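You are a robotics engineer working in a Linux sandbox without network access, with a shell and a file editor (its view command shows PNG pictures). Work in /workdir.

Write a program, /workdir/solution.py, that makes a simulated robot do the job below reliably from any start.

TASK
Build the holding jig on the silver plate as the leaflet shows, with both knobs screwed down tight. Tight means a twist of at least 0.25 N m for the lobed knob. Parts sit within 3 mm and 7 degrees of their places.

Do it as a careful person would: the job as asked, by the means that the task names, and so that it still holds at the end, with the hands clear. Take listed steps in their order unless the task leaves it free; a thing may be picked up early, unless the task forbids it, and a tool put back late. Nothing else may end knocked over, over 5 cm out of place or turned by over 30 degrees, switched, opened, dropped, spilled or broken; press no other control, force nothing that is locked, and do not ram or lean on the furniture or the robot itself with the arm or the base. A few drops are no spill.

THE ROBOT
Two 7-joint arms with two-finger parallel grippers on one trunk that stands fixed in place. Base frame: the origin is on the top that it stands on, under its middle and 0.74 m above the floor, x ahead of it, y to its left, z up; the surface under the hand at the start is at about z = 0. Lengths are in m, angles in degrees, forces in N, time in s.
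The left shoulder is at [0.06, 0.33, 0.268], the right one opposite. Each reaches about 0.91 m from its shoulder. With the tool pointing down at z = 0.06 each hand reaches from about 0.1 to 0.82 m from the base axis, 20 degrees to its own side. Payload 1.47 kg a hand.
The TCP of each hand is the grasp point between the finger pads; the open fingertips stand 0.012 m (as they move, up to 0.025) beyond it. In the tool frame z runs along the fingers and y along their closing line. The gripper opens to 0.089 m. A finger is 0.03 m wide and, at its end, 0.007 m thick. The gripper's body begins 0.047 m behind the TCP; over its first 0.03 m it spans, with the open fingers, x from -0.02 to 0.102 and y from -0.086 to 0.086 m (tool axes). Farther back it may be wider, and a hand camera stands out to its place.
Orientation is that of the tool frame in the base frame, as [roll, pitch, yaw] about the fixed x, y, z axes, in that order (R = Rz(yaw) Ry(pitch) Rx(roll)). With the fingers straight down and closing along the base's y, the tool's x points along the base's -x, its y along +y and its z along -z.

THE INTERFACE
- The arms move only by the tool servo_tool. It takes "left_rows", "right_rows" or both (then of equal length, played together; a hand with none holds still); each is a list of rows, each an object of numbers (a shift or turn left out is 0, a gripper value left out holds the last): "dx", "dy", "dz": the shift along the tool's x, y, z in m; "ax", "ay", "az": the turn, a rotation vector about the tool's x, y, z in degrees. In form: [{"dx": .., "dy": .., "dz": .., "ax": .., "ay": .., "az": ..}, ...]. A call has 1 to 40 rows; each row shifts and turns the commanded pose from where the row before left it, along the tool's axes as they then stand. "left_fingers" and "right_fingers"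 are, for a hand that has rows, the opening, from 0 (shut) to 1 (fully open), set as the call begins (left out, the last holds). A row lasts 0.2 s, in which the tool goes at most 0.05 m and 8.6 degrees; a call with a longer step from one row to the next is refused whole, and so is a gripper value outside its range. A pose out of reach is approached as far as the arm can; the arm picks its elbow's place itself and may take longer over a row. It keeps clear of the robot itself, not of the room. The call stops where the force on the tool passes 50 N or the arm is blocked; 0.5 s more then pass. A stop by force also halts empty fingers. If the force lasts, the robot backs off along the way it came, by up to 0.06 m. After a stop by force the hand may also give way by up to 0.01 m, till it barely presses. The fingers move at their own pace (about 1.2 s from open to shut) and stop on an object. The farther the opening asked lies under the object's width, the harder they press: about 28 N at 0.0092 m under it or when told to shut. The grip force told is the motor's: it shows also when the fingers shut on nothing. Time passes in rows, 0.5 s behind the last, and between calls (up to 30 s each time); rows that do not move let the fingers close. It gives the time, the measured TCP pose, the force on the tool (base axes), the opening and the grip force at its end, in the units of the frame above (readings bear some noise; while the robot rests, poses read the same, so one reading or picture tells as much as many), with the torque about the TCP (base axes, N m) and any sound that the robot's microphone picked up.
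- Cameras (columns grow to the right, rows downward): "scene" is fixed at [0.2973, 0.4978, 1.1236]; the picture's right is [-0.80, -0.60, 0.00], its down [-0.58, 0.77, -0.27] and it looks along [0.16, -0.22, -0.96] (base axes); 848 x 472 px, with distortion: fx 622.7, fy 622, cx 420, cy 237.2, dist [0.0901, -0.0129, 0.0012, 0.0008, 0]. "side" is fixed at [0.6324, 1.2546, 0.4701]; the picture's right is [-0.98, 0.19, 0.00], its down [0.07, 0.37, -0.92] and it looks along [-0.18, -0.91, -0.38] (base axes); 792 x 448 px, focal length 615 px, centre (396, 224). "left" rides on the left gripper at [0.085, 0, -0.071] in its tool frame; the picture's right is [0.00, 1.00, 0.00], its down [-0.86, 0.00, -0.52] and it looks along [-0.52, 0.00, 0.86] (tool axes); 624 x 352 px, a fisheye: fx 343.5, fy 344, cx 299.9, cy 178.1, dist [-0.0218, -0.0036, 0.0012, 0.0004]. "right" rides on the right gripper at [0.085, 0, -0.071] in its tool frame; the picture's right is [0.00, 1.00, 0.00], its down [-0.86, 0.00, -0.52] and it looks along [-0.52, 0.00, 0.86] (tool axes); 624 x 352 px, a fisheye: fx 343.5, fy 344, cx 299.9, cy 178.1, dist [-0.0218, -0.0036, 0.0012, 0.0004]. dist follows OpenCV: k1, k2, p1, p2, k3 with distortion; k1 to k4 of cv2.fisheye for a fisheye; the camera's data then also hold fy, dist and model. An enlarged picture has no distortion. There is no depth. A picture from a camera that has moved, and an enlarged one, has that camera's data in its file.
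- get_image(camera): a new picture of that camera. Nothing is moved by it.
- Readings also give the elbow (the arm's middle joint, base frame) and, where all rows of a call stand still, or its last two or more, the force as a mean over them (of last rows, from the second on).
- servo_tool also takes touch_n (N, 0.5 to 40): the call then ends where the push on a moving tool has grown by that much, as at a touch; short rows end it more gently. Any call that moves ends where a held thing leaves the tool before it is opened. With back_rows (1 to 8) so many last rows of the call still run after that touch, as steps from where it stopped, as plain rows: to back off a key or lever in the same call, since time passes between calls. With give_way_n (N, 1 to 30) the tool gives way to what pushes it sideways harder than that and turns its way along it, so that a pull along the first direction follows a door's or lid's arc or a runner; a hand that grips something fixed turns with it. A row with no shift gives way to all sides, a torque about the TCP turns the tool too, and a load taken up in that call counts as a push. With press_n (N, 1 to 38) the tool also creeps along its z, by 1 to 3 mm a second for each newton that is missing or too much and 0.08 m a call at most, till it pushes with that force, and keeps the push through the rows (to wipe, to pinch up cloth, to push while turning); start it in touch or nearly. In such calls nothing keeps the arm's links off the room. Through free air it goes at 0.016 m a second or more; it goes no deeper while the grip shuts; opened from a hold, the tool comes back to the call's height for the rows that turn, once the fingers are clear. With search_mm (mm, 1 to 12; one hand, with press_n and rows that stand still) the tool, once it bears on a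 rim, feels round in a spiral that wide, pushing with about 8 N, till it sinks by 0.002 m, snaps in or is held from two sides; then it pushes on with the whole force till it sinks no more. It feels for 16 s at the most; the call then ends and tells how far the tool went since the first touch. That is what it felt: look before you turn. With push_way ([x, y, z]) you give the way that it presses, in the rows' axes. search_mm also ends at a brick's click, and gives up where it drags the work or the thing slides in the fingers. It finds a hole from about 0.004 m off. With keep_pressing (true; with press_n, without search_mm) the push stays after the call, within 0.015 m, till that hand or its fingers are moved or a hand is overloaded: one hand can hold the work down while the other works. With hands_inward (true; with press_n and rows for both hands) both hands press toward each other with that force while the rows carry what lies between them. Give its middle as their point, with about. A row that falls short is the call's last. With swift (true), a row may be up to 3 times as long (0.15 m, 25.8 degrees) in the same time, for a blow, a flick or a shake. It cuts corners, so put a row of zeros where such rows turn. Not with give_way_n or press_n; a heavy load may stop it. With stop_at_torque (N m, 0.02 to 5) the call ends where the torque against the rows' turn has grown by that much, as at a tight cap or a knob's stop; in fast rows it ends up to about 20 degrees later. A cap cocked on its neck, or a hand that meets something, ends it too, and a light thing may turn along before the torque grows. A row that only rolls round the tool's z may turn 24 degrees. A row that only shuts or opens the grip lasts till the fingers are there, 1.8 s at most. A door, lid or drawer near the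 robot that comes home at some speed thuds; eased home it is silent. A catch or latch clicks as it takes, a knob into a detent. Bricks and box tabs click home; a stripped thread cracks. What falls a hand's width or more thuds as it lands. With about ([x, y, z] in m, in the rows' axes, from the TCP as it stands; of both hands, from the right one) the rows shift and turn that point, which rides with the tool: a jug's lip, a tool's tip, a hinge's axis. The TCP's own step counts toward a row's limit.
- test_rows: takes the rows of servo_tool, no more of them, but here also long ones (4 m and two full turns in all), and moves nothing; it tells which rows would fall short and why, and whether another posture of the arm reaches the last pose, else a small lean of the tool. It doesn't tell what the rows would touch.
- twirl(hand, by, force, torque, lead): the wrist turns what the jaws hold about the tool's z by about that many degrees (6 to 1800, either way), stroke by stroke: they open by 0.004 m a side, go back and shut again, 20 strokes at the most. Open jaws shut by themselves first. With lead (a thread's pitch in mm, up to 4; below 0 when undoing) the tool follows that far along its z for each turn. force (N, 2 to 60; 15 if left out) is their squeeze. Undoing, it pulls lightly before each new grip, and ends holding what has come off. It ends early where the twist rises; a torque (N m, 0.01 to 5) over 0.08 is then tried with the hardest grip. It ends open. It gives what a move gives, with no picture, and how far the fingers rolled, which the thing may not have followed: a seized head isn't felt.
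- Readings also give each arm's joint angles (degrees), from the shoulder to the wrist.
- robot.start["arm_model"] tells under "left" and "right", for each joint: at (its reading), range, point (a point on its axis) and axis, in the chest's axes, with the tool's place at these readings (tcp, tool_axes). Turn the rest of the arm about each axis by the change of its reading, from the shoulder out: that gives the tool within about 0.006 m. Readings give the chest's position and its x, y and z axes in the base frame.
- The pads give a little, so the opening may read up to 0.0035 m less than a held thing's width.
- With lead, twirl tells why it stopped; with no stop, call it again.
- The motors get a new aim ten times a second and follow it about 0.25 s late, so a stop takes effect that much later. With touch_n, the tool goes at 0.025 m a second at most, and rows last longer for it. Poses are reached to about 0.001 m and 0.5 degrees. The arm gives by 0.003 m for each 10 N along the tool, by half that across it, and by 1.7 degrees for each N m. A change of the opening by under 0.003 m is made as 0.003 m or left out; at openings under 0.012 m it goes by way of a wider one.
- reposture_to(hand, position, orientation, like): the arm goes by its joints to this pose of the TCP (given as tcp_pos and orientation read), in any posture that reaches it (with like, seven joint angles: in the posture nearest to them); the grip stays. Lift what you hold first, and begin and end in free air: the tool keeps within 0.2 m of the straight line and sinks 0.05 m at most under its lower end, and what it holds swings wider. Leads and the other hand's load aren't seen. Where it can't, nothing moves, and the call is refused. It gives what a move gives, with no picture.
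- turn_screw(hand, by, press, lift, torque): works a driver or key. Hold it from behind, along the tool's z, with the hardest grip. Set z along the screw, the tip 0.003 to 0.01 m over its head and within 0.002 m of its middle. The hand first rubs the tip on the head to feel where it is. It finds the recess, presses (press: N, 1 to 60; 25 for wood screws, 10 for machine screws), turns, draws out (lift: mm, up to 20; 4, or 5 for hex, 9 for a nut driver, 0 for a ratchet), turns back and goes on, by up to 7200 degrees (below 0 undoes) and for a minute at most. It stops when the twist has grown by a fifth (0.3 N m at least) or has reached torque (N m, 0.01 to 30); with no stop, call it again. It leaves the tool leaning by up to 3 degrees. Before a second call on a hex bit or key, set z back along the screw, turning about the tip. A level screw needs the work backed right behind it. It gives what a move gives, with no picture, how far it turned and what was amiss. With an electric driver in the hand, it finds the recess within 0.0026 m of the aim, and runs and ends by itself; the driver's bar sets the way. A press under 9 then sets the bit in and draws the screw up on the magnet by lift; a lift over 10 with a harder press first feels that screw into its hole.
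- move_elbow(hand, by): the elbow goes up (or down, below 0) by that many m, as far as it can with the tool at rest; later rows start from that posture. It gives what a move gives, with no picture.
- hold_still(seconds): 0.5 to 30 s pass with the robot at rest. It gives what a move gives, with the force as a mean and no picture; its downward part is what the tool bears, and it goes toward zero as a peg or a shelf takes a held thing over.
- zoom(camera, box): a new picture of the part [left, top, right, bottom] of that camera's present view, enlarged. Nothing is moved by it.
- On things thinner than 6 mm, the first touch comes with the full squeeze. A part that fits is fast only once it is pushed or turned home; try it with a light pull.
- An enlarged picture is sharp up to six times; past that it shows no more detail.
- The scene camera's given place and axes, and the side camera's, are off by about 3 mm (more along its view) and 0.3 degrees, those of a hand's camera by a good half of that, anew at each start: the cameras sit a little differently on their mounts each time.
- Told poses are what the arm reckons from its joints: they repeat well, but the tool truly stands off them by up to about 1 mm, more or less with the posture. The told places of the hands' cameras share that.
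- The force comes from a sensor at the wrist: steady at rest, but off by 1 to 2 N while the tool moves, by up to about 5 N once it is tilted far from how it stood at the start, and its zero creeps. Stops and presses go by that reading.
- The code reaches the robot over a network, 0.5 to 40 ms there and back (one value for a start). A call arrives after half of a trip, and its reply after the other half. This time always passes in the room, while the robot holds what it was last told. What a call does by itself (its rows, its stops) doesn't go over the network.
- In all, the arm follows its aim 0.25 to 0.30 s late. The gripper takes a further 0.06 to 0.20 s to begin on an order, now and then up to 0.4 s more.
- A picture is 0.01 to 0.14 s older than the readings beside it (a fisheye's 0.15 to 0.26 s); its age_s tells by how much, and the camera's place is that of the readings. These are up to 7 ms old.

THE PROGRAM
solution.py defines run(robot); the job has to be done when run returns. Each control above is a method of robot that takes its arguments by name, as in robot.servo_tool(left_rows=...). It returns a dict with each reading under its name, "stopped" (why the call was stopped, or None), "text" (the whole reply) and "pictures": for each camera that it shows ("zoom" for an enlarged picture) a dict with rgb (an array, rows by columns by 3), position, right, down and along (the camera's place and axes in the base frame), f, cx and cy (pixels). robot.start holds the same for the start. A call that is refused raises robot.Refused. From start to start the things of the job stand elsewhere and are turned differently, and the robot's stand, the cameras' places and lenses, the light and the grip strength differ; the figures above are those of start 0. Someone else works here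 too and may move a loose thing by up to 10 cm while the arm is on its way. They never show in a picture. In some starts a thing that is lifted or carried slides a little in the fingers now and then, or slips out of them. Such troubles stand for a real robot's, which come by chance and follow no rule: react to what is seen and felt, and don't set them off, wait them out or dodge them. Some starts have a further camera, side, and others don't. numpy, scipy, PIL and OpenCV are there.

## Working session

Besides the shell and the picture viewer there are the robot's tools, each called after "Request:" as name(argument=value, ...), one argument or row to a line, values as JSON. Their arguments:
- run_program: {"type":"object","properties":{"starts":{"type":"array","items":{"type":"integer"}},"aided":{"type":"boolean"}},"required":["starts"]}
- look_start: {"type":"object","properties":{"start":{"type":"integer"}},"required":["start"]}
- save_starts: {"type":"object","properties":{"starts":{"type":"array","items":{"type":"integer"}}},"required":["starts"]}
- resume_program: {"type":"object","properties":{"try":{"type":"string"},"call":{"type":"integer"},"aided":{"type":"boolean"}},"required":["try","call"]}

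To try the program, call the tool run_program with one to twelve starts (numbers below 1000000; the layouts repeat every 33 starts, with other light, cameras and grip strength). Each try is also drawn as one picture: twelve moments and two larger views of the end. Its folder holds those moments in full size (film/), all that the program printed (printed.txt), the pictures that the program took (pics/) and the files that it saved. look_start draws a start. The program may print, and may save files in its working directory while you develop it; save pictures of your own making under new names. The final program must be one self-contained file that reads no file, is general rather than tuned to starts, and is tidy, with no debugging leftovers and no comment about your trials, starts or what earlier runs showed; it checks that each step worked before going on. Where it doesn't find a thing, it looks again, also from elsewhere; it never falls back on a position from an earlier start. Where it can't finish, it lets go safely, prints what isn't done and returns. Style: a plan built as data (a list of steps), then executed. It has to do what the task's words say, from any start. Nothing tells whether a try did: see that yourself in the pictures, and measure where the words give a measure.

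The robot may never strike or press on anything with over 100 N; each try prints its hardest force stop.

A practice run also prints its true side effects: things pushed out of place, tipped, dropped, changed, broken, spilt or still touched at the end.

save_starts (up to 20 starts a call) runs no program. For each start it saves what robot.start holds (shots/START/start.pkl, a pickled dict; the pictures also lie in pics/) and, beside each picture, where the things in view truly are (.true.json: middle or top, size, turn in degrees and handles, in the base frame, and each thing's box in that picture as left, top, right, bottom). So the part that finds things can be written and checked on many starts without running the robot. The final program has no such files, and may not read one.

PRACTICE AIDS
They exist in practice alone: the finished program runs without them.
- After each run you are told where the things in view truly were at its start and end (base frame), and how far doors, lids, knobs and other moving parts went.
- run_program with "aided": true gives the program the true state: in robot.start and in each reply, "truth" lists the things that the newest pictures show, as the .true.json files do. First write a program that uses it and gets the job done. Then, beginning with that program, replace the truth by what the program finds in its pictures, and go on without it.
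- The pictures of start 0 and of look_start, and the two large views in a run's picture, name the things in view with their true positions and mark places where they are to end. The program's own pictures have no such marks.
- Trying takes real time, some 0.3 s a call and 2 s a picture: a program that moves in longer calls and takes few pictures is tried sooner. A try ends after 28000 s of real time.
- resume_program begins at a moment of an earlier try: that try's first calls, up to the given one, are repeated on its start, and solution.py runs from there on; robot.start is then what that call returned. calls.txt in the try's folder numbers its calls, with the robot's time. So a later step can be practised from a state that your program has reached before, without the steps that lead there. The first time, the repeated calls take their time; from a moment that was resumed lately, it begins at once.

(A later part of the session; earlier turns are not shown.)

```bash
cd /workdir && cat src/h_fitter.py
```

```text
# ---------------------------------------------------------------------------------------------
# Fitting the parts
# ---------------------------------------------------------------------------------------------

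TIGHT = 0.4   # N m, with a margin over the 0.25 that the job asks for
SEATED = 2.5  # how many millimetres over its seat a part may seem to stand


def on_axis(grasps):
    """Which grasps come straight down the part's own axis."""
    return (np.hypot(*grasps.poses[:, :2, 3].T) < 3 * MM) & (grasps.poses[:, 2, 2] < -0.99)


@dataclass
class Hold:
    """A part between the fingers."""
    part: Part
    pose: np.ndarray  # in the tool frame
    width: int
    opening: int
    failures: int = 0

    def as_grasps(self):
        return Grasps(*(np.array([value]) for value in (inverse(self.pose), self.width, self.opening, 0.0)))


class Fitter:
    """Takes parts from the bench to their seats, by way of the bench where one grasp won't do."""

    def __init__(self, bench):
        self.bench, self.hand = bench, bench.hand
        self.hold = None

    @property
    def held(self):
        return self.hold.part.at(self.hand.pose @ self.hold.pose)

    def fit_part(self, step):
        """Carries out one step of the plan, and starts afresh wherever something goes wrong."""
        bench, part, trouble = self.bench, step.part, "it kept shifting in the fingers"
        for _ in range(24):
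            try:
                if bench.placed:
                    return self.finish(step)
                if not self.hold:
                    for _ in range(2):
                        if bench.lost or not bench.stock_of(part):
                            bench.find_lost(part.at(bench.plate.pose @ step.seat))
                    if not bench.stock_of(part):
                        trouble = "it was not found"
                        break
                    self.fetch(step)
                self.deliver(step)
            except Setback as setback:
                note("SETBACK", part.name, str(setback)[:150])  # DEV
                trouble = setback
                self.recover()
        raise Setback(f"the {step.side} {part.name} could not be seated: {trouble}")

    def recover(self):
        """Notes a part that has left the fingers, and lifts the hand off the work."""
        hand = self.hand
        if self.hold and hand.gap < self.hold.width - 5:
            self.bench.lost, self.hold = self.held, None
        if hand.pose[2, 3] < 0.17:
            with suppress(Setback):
                hand.feel([shifted(hand.pose, 0.02 * UP)], 15)

    def stand_down(self):
        """Lays down whatever is held and takes the hand clear of the work."""
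        for _ in range(6):
            with suppress(Setback):
                if not self.hold:
                    return self.bench.park()
                self.lay_down(self.laying(0, self.bench.terrain())[1])
            self.recover()

    # Choosing ----------------------------------------------------------------------------------

    def seatings(self, step, grasps, wanted, terrain):
        """The cost of each grasp (columns) at the seat, for each of the part's twins (rows)."""
        part, seat = step.part, self.bench.plate.pose @ step.seat
        if part.pitch:
            wanted = wanted & on_axis(grasps)
        goals = [seat @ at(z=part.slack) @ twin for twin in part.twins]
        return rate_grasps(grasps, goals, terrain, seat[:3, 2], max(HOVER, (part.entry + 20) * MM), wanted)

    def laying(self, seat_costs, terrain):
        """The cost of going by way of the bench, and the pose in which to let go of the part."""
        part, spot = self.hold.part, self.bench.free_spot(terrain)
        return plan_laying(part, self.hold.as_grasps(), regrasping(part, seat_costs)[1], spot, terrain)

    def best_hold(self, step, thing):
        """The hold on a part that promises the easiest passage to the seat: cost, twin and hold."""
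        part, grasps, terrain = thing.part, grasps_of(thing.part), self.bench.terrain(without=thing)
        picks = rate_grasps(grasps, [thing.pose @ twin for twin in part.twins], terrain)
        holding = grasps.costs + picks.min(0)
        costs = holding + self.seatings(step, grasps, np.isfinite(holding), terrain).min(0)
        if costs.min() > holding.min() + 10:
            costs = holding + regrasping(part, self.seatings(step, grasps, True, terrain).min(0))[0]
        best = costs.argmin()
        hold = Hold(part, inverse(grasps.poses[best]), grasps.widths[best], grasps.openings[best])
        return costs[best], part.twins[picks[:, best].argmin()], hold

    def fetch(self, step):
        """Picks up the handiest part of a kind, or first drags it clear if none can be grasped."""
        plate, options = self.bench.plate, []
        for thing in self.bench.stock_of(step.part):
            cost, twin, hold = self.best_hold(step, thing)
            distance = np.linalg.norm(thing.centre - (plate.pose @ step.seat)[:3, 3])
            in_the_way = plate.holds([thing.centre * (1, 1, 0) + 0.009 * UP], -0.01)[0]
            options.append((min(cost, 150) + 5 * distance - 200 * in_the_way, cost, thing, twin, hold))
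        _, cost, thing, twin, hold = min(options, key=lambda option: option[0])
        note("choose", thing, cost, "grasp", inverse(hold.pose)[:3, 3] / MM, angle_between(hold.pose[2, :3], -UP), hold.width)  # DEV
        if np.isinf(cost):
            self.drag(thing)
            raise Setback(f"the {step.part.name} lies where it cannot be grasped")
        thing.pose = thing.pose @ twin
        self.pick(thing, hold)

    def deliver(self, step):
        """Takes the held part to its seat, or else lays it down for a better grasp."""
        hold, terrain = self.hold, self.bench.terrain()
        direct = self.seatings(step, hold.as_grasps(), hold.failures < 4, terrain)
        if direct.min() > 10:
            seat_costs = self.seatings(step, grasps_of(hold.part), True, terrain).min(0)
            cost, goal = self.laying(seat_costs, terrain)
            note("deliver", direct.min(), cost, hold.part.at(goal))  # DEV
            if cost <= direct.min():
                return self.lay_down(goal)
        self.seat(step, step.part.twins[direct.argmin()])

    # Picking up and laying down ----------------------------------------------------------------

    def track(self, thing):
        """Looks at a part that is about to be picked up, and corrects its pose."""
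        view = self.hand.look(thing.centre + (thing.model.radius + 10 * MM) * BALL)
        screens = [other for other in self.bench.things_near(thing.centre) if other is not thing]
        poses = [turn("z", angle, thing.centre) @ thing.pose for angle in (0, -6, 6)]
        guess = search(thing.model, [view], poses, offsets_within(9, 0.7), screens, 0.7 * MM)[0][1]
        ties = freedom((3, 3, 0.5), (0.7, 0.7, 5))
        options = [refine(thing.part.at(pose), [view], screens, ties, lookalikes=False)
                   for pose in (thing.pose, guess)]
        score, found = options[1] if options[1][0] > options[0][0] + 0.03 else options[0]
        note("track", found, score, apart(found.pose, thing.pose))  # DEV
        thing.pose = found.pose
        return score > 0.4

    def pick(self, thing, hold):
        bench, hand = self.bench, self.hand
        grasp = inverse(hold.pose)
        way = way_out(thing.pose @ grasp, UP)
        bench.travel(shifted(thing.pose @ grasp, HOVER * way), hold.opening)
        is_there = self.track(thing)
        bench.stock.remove(thing)
        bench.lost = thing
        tool = thing.pose @ grasp
        if not is_there:
            bench.shunned.append(tool)
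            raise Setback(f"the {thing.part.name} is not where it was")
        hover = shifted(tool, (HOVER - 4 * MM) * way)
        hand.feel([hover, tool], 6)
        offset = inverse(hand.pose) @ tool
        if np.linalg.norm(offset[:3, 3]) < 3 * MM:
            hand.set_fingers(0)
            note("grip", hand.gap, hold.width, offset[:3, 3] / MM, hand.read("force"))  # DEV
            if abs(hand.gap - hold.width) < 3.5:
                hold.pose = shift(offset[0, 3], 0, offset[2, 3]) @ hold.pose
                self.hold, bench.lost = hold, None
                return hand.follow([shifted(tool, 0.035 * UP)], stride=12 * MM)
            hand.set_fingers(hold.opening)
        bench.shunned.append(tool)
        hand.follow([hover], stride=15 * MM)
        raise Setback(f"the fingers did not close on the {thing.part.name}")

    def drag(self, thing):
        """Draws a part out into the open with the shut fingertips on its top."""
        bench, hand = self.bench, self.hand
        tool, pull = plan_drag(thing, bench.terrain(without=thing), bench.overview)
        bench.travel(shifted(tool, 0.04 * UP), 0)
        bench.stock.remove(thing)
        bench.lost = thing
        if hand.feel([shifted(tool, 0.035 * UP), shifted(tool, -0.008 * UP)], 2, stride=3 * MM):
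            start = shifted(hand.pose, -1.3 * MM * UP)
            hand.servo(rows_along([hand.pose, start], MM, False))
            note("drag", hand.read("force"), pull / MM)  # DEV
            hand.feel([shifted(hand.pose, pull)], 12)
            thing.pose = shifted(thing.pose, (hand.pose - start)[:3, 3] * (1, 1, 0))
            note("dragged", hand.read("force"), thing)  # DEV
        self.withdraw(UP)

    def carry_to(self, pose):
        """Carries the held part to a pose."""
        hold = self.hold
        load = carry(hold.pose, hold.part.model.skin[::5])
        load = np.vstack([load, load + (0, 0, 10 * MM)])  # it may slide out a little on the way
        self.bench.travel(pose @ inverse(hold.pose), load=load)
        self.check_grip()

    def check_grip(self):
        if self.hand.gap < self.hold.width - 5:
            raise Setback(f"the {self.hold.part.name} has left the fingers")

    def check_hold(self, view):
        """Measures how the part sits in the fingers; tells whether it has shifted much."""
        hold, tool = self.hold, self.hand.pose
        part, expected = hold.part, self.held
        steady = refine(expected, [view], (), freedom((0.6, 0.2, 0.6), (0.5, 1, 0.5), tool), lookalikes=False)
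        pad = np.array([0, 0, fingertip(hold.width) - 8]) * MM
        poses = [tool @ shift(*offset) @ turn("y", angle, pad) @ hold.pose
                 for offset in offsets_within(21, 7, np.eye(3)[::2]) if offset @ tool[2, :3] < 8 * MM
                 for angle in (0, -7, 7, -15, 15, -25, 25)]
        guesses = search(part.model, [view], poses, offsets_within(5, 1, tool[:3, ::2].T[:2]),
                         grain=0.8 * MM, keep=3, every=2)
        slid = max((refine(part.at(pose), [view], (), freedom((3, 0.2, 3), (0.5, 5, 0.5), tool),
                           (3, 2, 1.5, 1, 0.7, 0.5), lookalikes=False) for _, pose in guesses),
                   key=lambda option: option[0])
        found = slid[1] if slid[0] > steady[0] + (0.02 if hold.failures else 0.08) else steady[1]
        note("hold", steady[0], tool[:3, :3].T @ (steady[1].centre - expected.centre) / MM, apart(steady[1].pose, expected.pose)[1], "slid", slid[0], tool[:3, :3].T @ (slid[1].centre - expected.centre) / MM, apart(slid[1].pose, expected.pose)[1])  # DEV
        hold.pose = inverse(tool) @ found.pose
        distance, angle = apart(found.pose, expected.pose)
        return distance > 5 or angle > 6

    def release(self):
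        """Opens the fingers; returns the part as it was let go."""
        thing = self.held
        self.hand.set_fingers(self.hold.opening)
        self.hold = None
        return thing

    def withdraw(self, axis):
        hand = self.hand
        hand.follow([shifted(hand.pose, HOVER * way_out(hand.pose, axis))], stride=20 * MM)

    def lay_down(self, goal):
        hand = self.hand
        self.carry_to(shifted(goal, 0.03 * UP))
        if self.check_hold(hand.look(carry(self.held.pose, 1.5 * self.held.model.corners))):
            return
        tool = goal @ inverse(self.hold.pose)
        height = carry(goal, self.hold.part.model.corners)[:, 2].min()
        hand.feel([shifted(tool, 0.025 * UP), shifted(tool, -(height + 3 * MM) * UP)], 3, stride=3 * MM)
        self.check_grip()
        loose = self.release()
        thing = loose.part.at(loose.part.settled(loose.pose))
        distance, angle = apart(thing.pose, loose.pose)
        note("laid", thing, distance, angle)  # DEV
        if distance < 6 and angle < 10:
            self.bench.stock.append(thing)
        else:
            self.bench.lost = thing
        self.withdraw(UP)

    # Seating -----------------------------------------------------------------------------------

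    def sight_seat(self, step, thing):
        """Looks at a seat and a part; returns the view and the jig's things as they appear in it."""
        bench = self.bench
        place = (bench.plate.pose @ step.seat)[:3, 3]
        view = self.hand.look(np.vstack([carry(thing.pose, thing.model.corners), place + 0.045 * BALL[[0, 1, 3, 4]]]))
        for _ in range(3):
            motion = fit(bench.jig, [view], freedom((1.5, 1.5, 0.5), (0.1, 0.1, 0.4)), [thing],
                         (3, 2, 1.5, 1, 0.7, 0.5))
            note("sight", (carry(motion, place) - place) / MM)  # DEV
            if np.linalg.norm(carry(motion, place) - place) < 1.8 * MM:
                break
            bench.plate.pose, motion = flattened(motion @ bench.plate.pose), np.eye(4)
        return view, [Thing(other.model, motion @ other.pose) for other in bench.jig]

    def seat(self, step, twin):
        """Lowers the held part into its seat by feel, and lets go of it there."""
        hand, hold, part = self.hand, self.hold, step.part
        self.carry_to(self.bench.plate.pose @ step.seat @ at(z=part.entry + 20) @ twin)
        view, jig = self.sight_seat(step, self.held)
        if self.check_hold(view):
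            return
        seat = jig[0].pose @ step.seat
        inward = -seat[:3, 2]

        def tool_at(height):
            return seat @ at(z=height) @ twin @ inverse(hold.pose)

        def height():
            self.check_grip()
            return (inverse(seat) @ self.held.pose @ inverse(twin))[2, 3] / MM

        hand.feel([tool_at(part.entry + 15), tool_at(part.slack - 2.5)], 5, stride=(3 + part.entry / 50) * MM)
        note("felt", height())  # DEV
        stalls = 0
        while stalls < 2 and height() > part.slack + 1.8:
            before = height()
            hand.press(inward, 12, **({"search_mm": 3} if stalls else {}))
            stalls = stalls + 1 if height() > before - 1.5 else 0
            note("pushed", stalls, height(), hand.read("force"), (inverse(seat) @ self.held.pose)[:2, 3] / MM)  # DEV
        if height() > part.slack + 2.5:
            hold.failures += 1
            hand.follow([tool_at(max(part.entry, height()) + 15)], stride=10 * MM)
            if hold.failures % 2 == 0 and part.lookalikes:
                hold.pose = hold.pose @ part.lookalikes[0]
            raise Setback(f"the {part.name} would not go in")
        if part.pitch:
            hand.press(inward, 4, [{"az": 15}] * int(min(8, (hand.joints[6] + 168) / 15)))
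        elif not part.slack:
            hand.press(inward, 10)
        note("pressed", height(), hand.read("force"))  # DEV
        self.bench.placed = self.release()
        self.withdraw(-inward)

    def finish(self, step):
        """Checks by eye that a part is in its seat, and screws it down if it has a thread."""
        bench, part = self.bench, step.part
        height = self.measure(step)
        if part.pitch and height < np.inf:
            self.screw(step, height + 4)
            height = self.measure(step)
            if SEATED < height < np.inf:
                self.screw(step, -2 * part.pitch)
                raise Setback(f"the {part.name} jammed on its thread")
        thing, bench.placed = bench.placed, None
        if height > SEATED:
            bench.lost = thing
            raise Setback(f"the {part.name} is not in its seat")
        bench.built.append((part, step.seat))

    def measure(self, step):
        """How high a part stands over its seat; infinite if it is not seen there from any side."""
        bench, part = self.bench, step.part
        expected, views = part.at(bench.plate.pose @ step.seat), []
        while len(views) < 3:
            if views:
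                bench.face(expected.centre, (0.17, 0.21), (30, 42, 55), views)
            view, jig = self.sight_seat(step, expected)
            views.append(view)
            seat = jig[0].pose @ step.seat
            poses = [seat @ turn("z", angle) for angle in range(0, 60 if part.pitch else 1, 6)]
            heights = np.arange(0, part.entry + 3, 0.7)[:, None] * MM * seat[:3, 2]
            ties = freedom((0.7, 0.7, 1), (0.7, 0.7, 4), seat)
            home, high = (refine(part.at(search(part.model, [view], poses, some, jig, 0.7 * MM)[0][1]),
                                 [view], jig, ties, lookalikes=False) for some in (heights[:2], heights))
            score, thing = high if high[0] > home[0] + 0.05 else home
            offset = (inverse(seat) @ thing.pose)[:3, 3] / MM
            note("measure", score, offset, apart(seat, thing.pose)[1], high[0])  # DEV
            if score > 0.45 and np.hypot(*offset[:2]) < 3:
                bench.placed = thing
                if offset[2] < SEATED or part.pitch or len(views) > 1:
                    return offset[2]
        return np.inf

    def screw(self, step, travel):
        """Turns a knob on its stud till it is tight, or back by a way given below zero."""
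        bench, hand, part = self.bench, self.hand, step.part
        grasps, knob = grasps_of(part), bench.placed
        poses = [shifted(flattened(knob.pose), knob.pose[2, 3] * UP) @ twin for twin in part.twins]
        wanted = on_axis(grasps) & (grasps.poses[:, 2, 3] > 30 * MM)
        costs = grasps.costs + rate_grasps(grasps, poses, bench.terrain(without=knob), wanted=wanted)
        if np.isinf(costs.min()):
            raise Setback(f"the {part.name} cannot be reached from above")
        row, column = np.unravel_index(costs.argmin(), costs.shape)
        tool, opening = poses[row] @ grasps.poses[column], grasps.openings[column]
        bench.travel(shifted(tool, 0.04 * UP), opening)
        hand.feel([shifted(tool, 0.035 * UP), tool], 6)
        if apart(hand.pose, tool)[0] > 3:
            raise Setback(f"the fingers did not get round the {part.name}")
        stopped = None
        for _ in range(6):
            left = travel - (tool[2, 3] - hand.pose[2, 3]) / MM
            degrees = float(np.clip(360 * left / part.pitch, -1800, 1800))
            if stopped or degrees * np.sign(travel) < 180:
                break
            stopped = hand.call("twirl", hand=hand.side, by=degrees, torque=TIGHT if travel > 0 else 1.0,
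                                lead=float(np.copysign(part.pitch, travel)))
            note("twirl", degrees, stopped, (tool[2, 3] - hand.pose[2, 3]) / MM)  # DEV
        hand.set_fingers(max(opening, hand.gap))
        self.withdraw(UP)
        if travel > 0 and "torque" not in (stopped or ""):
            raise Setback(f"the {part.name} has not come tight")


# ---------------------------------------------------------------------------------------------
# The plan
# ---------------------------------------------------------------------------------------------

@dataclass(eq=False)
class Step:
    part: Part
    side: str
    seat: np.ndarray  # in the plate's frame


def pair(part, x, y, z, pose=np.eye(4), mirrored=False):
    """The two steps that fit a part on the left and on the right of the plate."""
    return [Step(part, "left", at(-x, y, z) @ pose),
            Step(part, "right", at(x, y, z) @ (HALF_TURN if mirrored else np.eye(4)) @ pose)]


PLAN = [
    *pair(POST, 44, 71, 18),
    *pair(RISER, 44, 18, 17.5),
    *pair(CELL, 44, 18, 48.5),
    *pair(PAD, 44, 18, 63.5),
    *pair(HOLDER, 44, -57, 18),
    *pair(PROBE, 44, -57, 18, HOLDER_MOUTH @ at(z=-21)),
    *pair(TOWER, 100, 18, 18, mirrored=True),
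    *pair(ARM, 100, 18, 90, mirrored=True),
    *pair(WASHER, 100, 18, 102),
    *pair(KNOB, 100, 18, 108.5),
]


def run(robot):
    bench = Bench(robot, [step.part for step in PLAN])
    fitter = Fitter(bench)
    steps = list(PLAN)
    try:
        bench.stow_right_arm()
        bench.survey()
        while steps:
            fitter.fit_part(steps[0])
            steps.pop(0)
    except Setback as setback:
        print(f"Stopped: {setback}.")
        print("Not done:", ", ".join(f"{step.side} {step.part.name}" for step in steps))
    fitter.stand_down()
```

```bash
cd /workdir && cat src/f_arm.py src/g_bench.py
```

```text
# ---------------------------------------------------------------------------------------------
# Driving an arm and its camera
# ---------------------------------------------------------------------------------------------

STILL = {}


def rows_along(path, stride, ease_out):
    """Rows that lead through a list of tool poses, with a pause at each sharp corner."""
    steps = np.diff([pose[:3, 3] for pose in path], axis=0)
    lengths = np.linalg.norm(steps, axis=1)
    angles = np.array([apart(a, b)[1] for a, b in zip(path, path[1:])])
    marks = np.r_[0, np.cumsum(np.maximum(lengths / stride, angles / 8) + 1e-6)]
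    corners = [i for i in range(1, len(steps)) if min(lengths[i - 1:i + 1]) > 2 * MM
               and angle_between(steps[i - 1], steps[i]) > 60]
    rows = []
    for first, last in zip([0] + corners, corners + [len(steps)]):
        tail = np.array([0.75, 0.25, 0.05]) if last == len(steps) and ease_out else np.zeros(1)
        stops = marks[last] - tail * min(1, marks[last] - marks[first])
        stops = np.r_[np.linspace(marks[first], stops[0], int(stops[0] - marks[first]) + 2), stops[1:]]
        places = np.interp(np.union1d(stops, marks[last]), marks, range(len(path)))
        index = np.minimum(places.astype(int), len(steps) - 1)
        poses = [blend(path[i], path[i + 1], place - i) for i, place in zip(index, places)]
        for a, b in zip(poses, poses[1:]):
            change = np.r_[(inverse(a) @ b)[:3, 3], np.degrees(rotation_between(a, b))]
            rows.append(dict(zip(("dx", "dy", "dz", "ax", "ay", "az"), change.tolist())))
        rows.append(STILL)
    return rows


class Hand:
    """One arm with its gripper and camera."""

    def __init__(self, robot, side):
        self.robot, self.side = robot, side
        self.reading = robot.start
        self.lens = None
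        self.mount_error = np.eye(4)

    def read(self, name):
        return np.array(self.reading[f"{self.side}_{name}"])

    @property
    def pose(self):
        rotation = Rotation.from_euler("xyz", self.read("orientation"), degrees=True)
        return shift(*self.read("tcp_pos")) @ spin(rotation.as_rotvec())

    @property
    def joints(self):
        return self.read("joint angles")

    @property
    def gap(self):
        return float(self.read("finger_gap")) / MM

    def call(self, control, **arguments):
        """Uses one of the robot's controls; returns why it was stopped, if it was."""
        try:
            self.reading = getattr(self.robot, control)(**arguments)
        except self.robot.Refused as refusal:
            raise Setback(f"the robot refused: {refusal}") from refusal
        return self.reading["stopped"]

    def servo(self, rows, opening=None, **options):
        if opening is not None:
            options[f"{self.side}_fingers"] = float(np.clip(opening / FULL_OPENING, 0, 1))
        for first in range(0, len(rows), 40):
            stopped = self.call("servo_tool", **{f"{self.side}_rows": rows[first:first + 40]}, **options)
            if stopped:
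                return stopped
        return None

    def follow(self, path, opening=None, stride=45 * MM):
        """Moves through free air along a list of poses."""
        stopped = self.servo(rows_along([self.pose, *path], stride, True), opening)
        if stopped:
            raise Setback(f"the move was {stopped}")
        distance, angle = apart(self.pose, path[-1])
        note("follow", distance, angle) if distance > 1.5 or angle > 0.7 else None  # DEV
        if distance > 9 or angle > 4:
            raise Setback("the arm fell short of its goal")

    def raise_elbow(self):
        """Brings the elbow back up if it has swung to one side."""
        wrist, elbow = postures(self.pose[None])[1][0] - SHOULDER, self.read("elbow") - SHOULDER
        if abs(elbow @ unit(np.cross(wrist, UP))) > 0.07:
            self.call("move_elbow", hand=self.side, by=0.2)

    def untwist(self):
        """Takes the arm back to its plain posture; the tool has to be well in the open."""
        if abs(self.joints[2]) > 30:
            self.call("reposture_to", hand=self.side, position=self.read("tcp_pos").tolist(),
                      orientation=self.read("orientation").tolist(),
                      like=postures(self.pose[None])[0][0].tolist())

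    def feel(self, path, force, stride=5 * MM):
        """Moves slowly along a list of poses, but stops at a touch; tells whether there was one."""
        return bool(self.servo(rows_along([self.pose, *path], stride, False), touch_n=force))

    def press(self, direction, force, rows=(STILL, STILL), **options):
        """Pushes with a steady force in a direction of the base frame, and then eases off."""
        way = (self.pose[:3, :3].T @ direction).tolist()
        self.servo(list(rows), press_n=force, push_way=way, **options)
        self.feel([shifted(self.pose, 2 * MM * direction)], 1, stride=MM)  # a stop ends all strain

    def set_fingers(self, opening):
        self.servo([STILL] * 2, opening)

    def view(self, picture):
        tool = self.pose
        pose = tool @ self.mount_error @ inverse(tool) @ Camera(picture).pose
        return View(picture, pose, [Thing(fingers(round(self.gap)), tool)])

    def look(self, points=None):
        """A view from the hand's camera: all of it, or enlarged about some points."""
        if points is None or self.lens is None:
            self.lens = self.robot.get_image(camera=self.side)["pictures"][self.side]
            if points is None:
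                return self.view(self.lens)
        camera = Camera(self.lens, self.pose @ self.mount_error @ HAND_CAMERA)
        pixels = np.clip(camera.project(points), 0, camera.size)
        side = np.clip(np.ptp(pixels, axis=0).max(), camera.size[0] / 6, camera.size[1] - 1)
        corner = np.clip((pixels.min(0) + pixels.max(0) - side) / 2, 0, camera.size - side)
        box = [int(value) for value in (*corner, *(corner.astype(int) + int(side)))]
        return self.view(self.robot.zoom(camera=self.side, box=box)["pictures"]["zoom"])

    def outline(self):
        """A generous model of the whole arm as it stands."""
        tool = self.pose
        shoulder = SHOULDER * (1, 1 if self.side == "left" else -1, 1)
        joints = [shoulder, self.read("elbow"), carry(tool, WRIST * (0, 0, -MM)), tool[:3, 3]]
        limbs = []
        for a, b in zip(joints, joints[1:]):
            pose = shift(*a) @ spin(rotation_onto(UP, b - a))
            limbs.append(rod(105, -60, np.linalg.norm(b - a) / MM + 60, "pale", pose=pose))
        return Thing(Model(limbs, spacing=1), np.eye(4))


# ---------------------------------------------------------------------------------------------
# Finding out what lies where
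# ---------------------------------------------------------------------------------------------

PARKED = shift(*SHOULDER[:2]) @ turn("z", 100) @ shift(0.52, 0, 0.35) @ HALF_TURN @ TOOL_DOWN
RIGHT_PARKED = shift(0.22, -0.35, 0.36) @ TOOL_DOWN
BALL = np.vstack([np.eye(3), -np.eye(3)])
SURE = 0.72  # the agreement at which a guess needs no further proof


def offsets_within(radius, spacing, axes=np.eye(3)[:2]):
    """A grid of offsets in a plane; sizes are in millimetres."""
    steps = np.arange(-round(radius / spacing), round(radius / spacing) + 1) * spacing
    grid = np.array([pair for pair in product(steps, steps) if np.hypot(*pair) <= radius])
    return grid * MM @ axes


def refine(thing, views, screens, ties, reaches=(2.5, 1.5, 1.0, 0.7, 0.5), lookalikes=True):
    """Fits a part to the views; returns how well they bear it out, and the part as fitted."""
    pose = fit([thing], views, ties, screens, reaches) @ thing.pose
    options = [thing.part.at(pose @ motion) for motion in (np.eye(4), *thing.part.lookalikes * lookalikes)]
    return max(((agreement(option, views, screens), option) for option in options),
               key=lambda option: option[0])


def pin_down(thing, view):
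    """Finds the plate or a tray in a view when its place is only roughly known."""
    poses = [shift(*offset) @ thing.pose @ turn("z", angle)
             for offset in offsets_within(21, 7) for angle in (-2, 0, 2)]
    guesses = search(thing.model, [view], poses, offsets_within(4.5, 1.5), grain=1.5 * MM, keep=5, every=2)
    options = []
    for _, pose in guesses:
        motion = fit([Thing(thing.model, pose)], [view], freedom((4, 4, 3), (0.2, 0.2, 2)),
                     reaches=(5, 3, 2, 1.5, 1, 0.7, 0.5))
        options.append((agreement(Thing(thing.model, motion @ pose), [view]), motion @ pose))
    return max(options, key=lambda option: option[0])


@cache
def attitudes(part, at_rest):
    """A part's poses over the origin: its rests at all headings, or else every orientation."""
    if at_rest:
        rests = [laid(part.model, spin(rotation_onto(ups[0], UP))[:3, :3]) for ups in part.rests]
        poses = [heading @ rest for rest in rests for heading in ROUND]
    else:
        poses = [laid(part.model, axes) for axes in Rotation.random(6000, 0).as_matrix()]
    kept, twins = [], np.array(part.twins)[:, :3, :3]
    seen = np.zeros((0, 9))
    for pose in poses:
        if np.all(seen @ pose[:3, :3].ravel() < 1 + 2 * np.cos(np.radians(10 if at_rest else 18))):
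            kept.append(pose)
            seen = np.vstack([seen, (pose[:3, :3] @ twins).reshape(-1, 9)])
    return np.array(kept)


def recognise(part, views, poses, radius, screens, ties):
    """The best guesses at how a part lies, within a radius of some poses over one place."""
    centre = carry(poses[0], part.model.centre)
    offsets = offsets_within(radius, 2.5)
    for other in screens:
        distances = np.linalg.norm(centre + offsets - other.centre, axis=1)
        if other.part and distances.max() > 0.02:
            offsets = offsets[distances > min(0.02, other.model.radius)]
    guesses = []
    for _, pose in search(part.model, views, poses, offsets, grain=2.5 * MM, keep=30, every=4):
        near = [turn("z", angle, carry(pose, part.model.centre)) @ pose for angle in (0, -5, 5)]
        guesses += search(part.model, views, near, offsets_within(6, 1), screens, 1.2 * MM, every=2)
    guesses.sort(key=lambda guess: -guess[0])
    fitted = [refine(part.at(pose), views, screens, ties, (4, 3, 2, 1.5, 1))[1] for _, pose in guesses[:5]]
    return [refine(thing, views, screens, freedom((2, 2, 1), (2, 2, 4))) for thing in fitted]


def is_plausible(thing, neighbours):
    """Whether a thing keeps out of the bench and out of other things."""
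    points = carry(thing.pose, thing.model.skin)
    core = thing.centre + 0.7 * (points - thing.centre)
    return points[:, 2].min() > -2.5 * MM and all(other.holds(core, 0).mean() < 0.25 for other in neighbours)


class Bench:
    """What is known of the things on the bench, and the looking that finds it out."""

    def __init__(self, robot, needed):
        self.robot = robot
        self.hand = Hand(robot, "left")
        self.needed = list(needed)
        self.fixtures = [Thing(ROBOT, np.eye(4))]
        self.plate = self.overview = None
        self.trays, self.leaflets = [], []
        self.stock = []      # parts that lie ready
        self.built = []      # (part, seat) pairs
        self.strangers = []  # what lies about and has not been recognised
        self.shunned = []    # tool poses at which something went wrong
        self.placed = None   # a part that was let go at its seat and has not been checked
        self.lost = None     # a part that went missing, as it last was

    @property
    def jig(self):
        return [self.plate] + [part.at(self.plate.pose @ seat) for part, seat in self.built]

    @property
    def missing(self):
        known = [thing.part for thing in self.stock] + [part for part, _ in self.built]
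        return [part for part in PARTS if known.count(part) < self.needed.count(part)]

    def stock_of(self, part):
        return [thing for thing in self.stock if thing.part is part]

    def things_near(self, point, radius=0.1):
        return [thing for thing in self.jig + self.trays + self.stock
                if np.linalg.norm(thing.centre - point) < radius + thing.model.radius]

    def terrain(self, without=None):
        things = self.fixtures + [Thing(LEAFLET_AND_WALL, leaflet.pose) for leaflet in self.leaflets]
        if self.plate is None:
            return Terrain(things, base=0.125)
        things += [*self.jig, *self.trays, *self.stock, *self.strangers, self.placed]
        return Terrain([thing for thing in things if thing not in (None, without)], shunned=self.shunned)

    def travel(self, goal, opening=None, load=np.zeros((0, 3))):
        """Takes the tool, with the points of its load, over everything to a pose."""
        hand, terrain = self.hand, self.terrain()
        points = np.vstack([hand_points(round(max(hand.gap, opening or 0)))[::3], load])
        for target in (goal, PARKED, goal):
            try:
                path = route(hand.pose, hand.joints[6], target, terrain, points)
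                if (opening or 0) > hand.gap + 3 and terrain.headroom(hand.pose[None], points, 4)[0] < 0:
                    hand.follow(path[:1])
                hand.follow(path, opening, stride=(32 if len(load) else 45) * MM)
            except Setback:
                self.shunned.append(goal)
                raise
            if target is PARKED:
                hand.untwist()
            if target is goal and abs(hand.joints[2]) < 70:
                break
        hand.raise_elbow()

    def free_spot(self, terrain):
        """A clear place on the bench, in easy reach and near the plate."""
        places = Grid(16 * MM).points().reshape(-1, 3)
        costs = 3 * np.abs(np.linalg.norm((places - SHOULDER)[:, :2], axis=1) - 0.5)
        costs += np.linalg.norm(places - self.plate.centre, axis=1)
        for radius, price in ((45, np.inf), (70, 1.0), (100, 0.2)):
            costs[(terrain.floor(places, radius) > 0) | ~self.overview.on_bench(places, radius * MM)] += price
        return places[costs.argmin()]

    def stow_right_arm(self):
        right = Hand(self.robot, "right")
        right.follow([shift(*right.pose[:2, 3], RIGHT_PARKED[2, 3]) @ TOOL_DOWN, RIGHT_PARKED])
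        self.fixtures.append(right.outline())

    def park(self):
        self.travel(PARKED, FULL_OPENING)

    def face(self, target, distances, slants, others=()):
        """Goes where the camera sees a place well, and from another side than other views."""
        tools = np.vstack([viewpoints(target, distance, slants) for distance in distances])
        eyes = (tools @ HAND_CAMERA)[:, :3, 3]
        sights = unit(eyes - target)
        for _ in range(4):
            terrain = self.terrain()
            costs = terrain.effort(tools) + 8 * np.linalg.norm(eyes - target, axis=1) + 3 * sights[:, 2]
            costs += np.abs(postures(tools)[0] - self.hand.joints).max(1) / 100
            costs[terrain.headroom(tools, hand_points(89)[::3], 20) < 0.02] = np.inf
            for thing, corner in product(self.things_near(target), 12 * MM * BALL[[0, 1, 3, 4]]):
                costs += thing.hides(np.tile(target + corner, (len(eyes), 1)), eyes)
            for other in others:
                costs += 5 * (sights[:, :2] @ unit((other.eye - target)[:2])) ** 2
            if np.isinf(costs.min()):
                break
            with suppress(Setback):
                return self.travel(tools[costs.argmin()], FULL_OPENING)
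        raise Setback("the camera cannot be brought to see the place")

    def view_of(self, target, radius, distances, slants, others=()):
        self.face(target, distances, slants, others)
        return self.hand.look(target + radius * BALL)

    def scene(self):
        """What the scene camera shows with the arm out of its way."""
        self.park()
        picture = self.robot.get_image(camera="scene")["pictures"]["scene"]
        return Overview(View(picture, screens=[self.hand.outline(), *self.fixtures]))

    def overviews(self):
        """Wide views of the bench: first from the scene camera, then from the hand."""
        yield self.scene()
        for bearing in (0, 40, -40):
            with suppress(Setback):
                self.travel(shift(*SHOULDER[:2]) @ turn("z", bearing) @ shift(0.42, 0, 0.4)
                            @ HALF_TURN @ turn("y", 25) @ TOOL_DOWN)
                view = self.hand.look()
                view.screens += self.fixtures
                yield Overview(view)

    def survey(self):
        """Looks over the bench until the plate and all the parts that are needed are found."""
        for overview in self.overviews():
            self.overview = self.overview or overview
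            with suppress(Setback):
                self.find_furniture(overview)
                self.comb(lambda: self.sites(overview))
            if not self.missing:
                break
        self.overview.contents += [thing.part.at(thing.pose) for thing in self.stock]
        if self.plate is None:
            raise Setback("the silver plate was not found")

    def find_lost(self, hint):
        """Looks for a part that went missing, first where the scene has changed near it."""
        if self.lost:
            place = np.r_[self.lost.centre[:2], min(self.lost.centre[2], 0.02)]
            self.strangers.append(Thing(UNKNOWN, shift(*place)))
            overview = self.scene()
            self.comb(lambda: [*sorted(self.sites(overview, earlier=self.overview),
                                       key=lambda site: np.linalg.norm(site - place)), place],
                      [self.lost, hint])
            self.lost = None
        if self.missing:
            self.survey()

    def find_furniture(self, overview):
        """Finds whichever of the leaflet, the plate and the two trays are not yet known."""
        self.leaflets = self.leaflets or overview.locate(LEAFLET, 1)
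        self.plate = self.plate or self.calibrate(overview.locate(PLATE, 1))
        trays = [tray for tray in (overview.locate(TRAY, 2, PARTS) if len(self.trays) < 2 else ())
                 if all(apart(tray.pose, known.pose)[0] > 150 for known in self.trays)]
        self.trays += trays
        nested = [part.at(tray.pose @ part.nest) for tray in trays for part in PARTS]
        self.strangers = nested + [Thing(UNKNOWN, shift(*site)) for site in self.sites(overview, nested)]
        for tray in trays:
            with suppress(Setback):
                self.check_nests(tray)

    def sites(self, overview, more=(), earlier=None):
        """The places where an overview shows something unknown, the likeliest first."""
        known = self.jig[1:] + self.stock + self.leaflets + list(more)
        surfaces = [self.plate] + self.trays
        return sorted(overview.clutter(surfaces, known, earlier),
                      key=lambda site: min(np.linalg.norm(site - thing.centre) for thing in surfaces))

    def comb(self, list_sites, hints=()):
        """Examines one site after another until no part is missing."""
        empty = []
        while True:
            sites = list_sites()
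            note("sites", *[site / MM for site in sites])  # DEV
            self.strangers = [Thing(UNKNOWN, shift(*site)) for site in sites]
            sites = [site for site in sites if all(np.linalg.norm(site - other) > 0.02 for other in empty)]
            if not (self.missing and sites and len(empty) < 6):
                break
            count = len(self.stock)
            with suppress(Setback):
                self.examine(sites[0], hints)
            if len(self.stock) == count:
                empty.append(sites[0])
        self.strangers = [thing for thing in self.strangers if not self.things_near(thing.centre, 0.06)]

    def calibrate(self, guesses):
        """Finds the plate and how the camera sits, from views with the wrist rolled round."""
        if not guesses:
            raise Setback("the silver plate is not in view")
        hand, pose = self.hand, guesses[0].pose
        place = pose[:3, 3]
        bearing = np.degrees(np.arctan2(*(place - SHOULDER)[1::-1]))
        marks, sightings = PLATE.points[::40], []
        for roll in (-130, -45, 45, 130):
            self.travel(shift(*place[:2], 0.17) @ turn("z", bearing + 180 + roll) @ TOOL_DOWN, FULL_OPENING)
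            view, tool = hand.look(carry(pose, PLATE.corners)), hand.pose
            score, pose = pin_down(Thing(PLATE, pose), view)
            note("calibrate", roll, score)  # DEV
            if score > 0.5:
                pixels = view.project(carry(pose, marks))
                sightings.append((view, tool, pixels, view.shows(pixels)))
            pose = flattened(pose)
        if len(sightings) < 3:
            raise Setback("the plate is not where it seemed to be")

        def misfit(values):
            error = nudge(np.eye(4), HAND_CAMERA[:3, 3], values[:6])
            points = carry(nudge(pose, place, values[6:]), marks)
            misses = [(view.project(carry(tool @ inverse(error) @ inverse(tool), points)) - pixels)[shown]
                      * 5 / shown.sum() ** 0.5 for view, tool, pixels, shown in sightings]
            return np.r_[np.vstack(misses).ravel(), values / leeway]

        leeway = np.r_[[2 * MM] * 3, [0.004] * 3, 0.01, 0.01, 0.2 * MM, 0.001, 0.001, 0.05]
        values = least_squares(misfit, np.zeros(12), x_scale=leeway, loss="soft_l1").x
        hand.mount_error = nudge(np.eye(4), HAND_CAMERA[:3, 3], values[:6])
        note("mount", values[:3] / MM, np.degrees(values[3:6]), "rest", np.std(misfit(values)), Thing(PLATE, pose))  # DEV
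        return Thing(PLATE, flattened(nudge(pose, place, values[6:])))

    def check_nests(self, tray):
        """Finds a tray exactly, and adds the parts in its nests to the stock."""
        view = self.view_of(tray.centre + 0.02 * UP, 0.17, (0.32, 0.38), (15, 30))
        tray.pose = flattened(pin_down(tray, view)[1])
        nested = [part.at(tray.pose @ part.nest) for part in PARTS]
        for thing in nested:
            screens = [tray] + [other for other in nested if other is not thing and other.part.entry > 15]
            score, thing = refine(thing, [view], screens, level(1, 1), (2, 1.5, 1))
            note("nest", thing, score)  # DEV
            if score > 0.4 and thing.part in self.missing:
                self.stock.append(thing)

    def examine(self, site, hints):
        """Looks at a place from two or three sides; a missing part there is added to the stock."""
        target = site + 0.018 * UP
        views = [self.view_of(target, 0.07, (0.21, 0.25, 0.3), (25, 38, 50))]
        hints = [*hints, *(part.at(tray.pose @ part.nest) for tray in self.trays for part in PARTS)]
        for enough in (SURE, 0.55):
            views.append(self.view_of(target, 0.07, (0.21, 0.25, 0.3), (25, 38, 50), views))
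            score, thing = self.identify(target, views, hints)
            if score > enough:
                self.stock.append(thing)
            if not 0.35 < score <= enough:
                return
            target, hints = thing.centre, [thing, *hints]

    def identify(self, place, views, hints):
        """The missing part that best explains views of a place, and how well it does."""
        screens = self.things_near(place)
        neighbours = screens + [Thing(LEAFLET_AND_WALL, leaflet.pose) for leaflet in self.leaflets]
        heights = Terrain(self.jig + self.trays).floor(place + offsets_within(30, 6), 0)
        floors, counts = np.unique(heights.round(3), return_counts=True)
        floors = floors[counts >= min(10, counts.max())]

        def poses_over(part, at_rest, floors):
            return np.vstack([shifted(attitudes(part, at_rest), (*place[:2], floor)) for floor in floors])

        trials = [[(hint.part, [hint.pose @ heading for heading in ROUND], 10, level(3, 8)) for hint in hints
                   if hint.part in self.missing and np.linalg.norm((hint.centre - place)[:2]) < 0.045],
                  [(part, poses_over(part, True, floors), 45, level(3, 8)) for part in self.missing],
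                  [(part, poses_over(part, False, floors[:2]), 45, freedom((3, 3, 3), (10, 10, 10)))
                   for part in self.missing]]
        best = (0, None)
        for trial in trials:
            for part, poses, radius, ties in trial:
                guesses = recognise(part, views, poses, radius, screens, ties)
                best = max([best] + [guess for guess in guesses if is_plausible(guess[1], neighbours)],
                           key=lambda guess: guess[0])
            note("identify", len(views), best[1], best[0])  # DEV
            if best[0] > SURE:
                break
        return best
```

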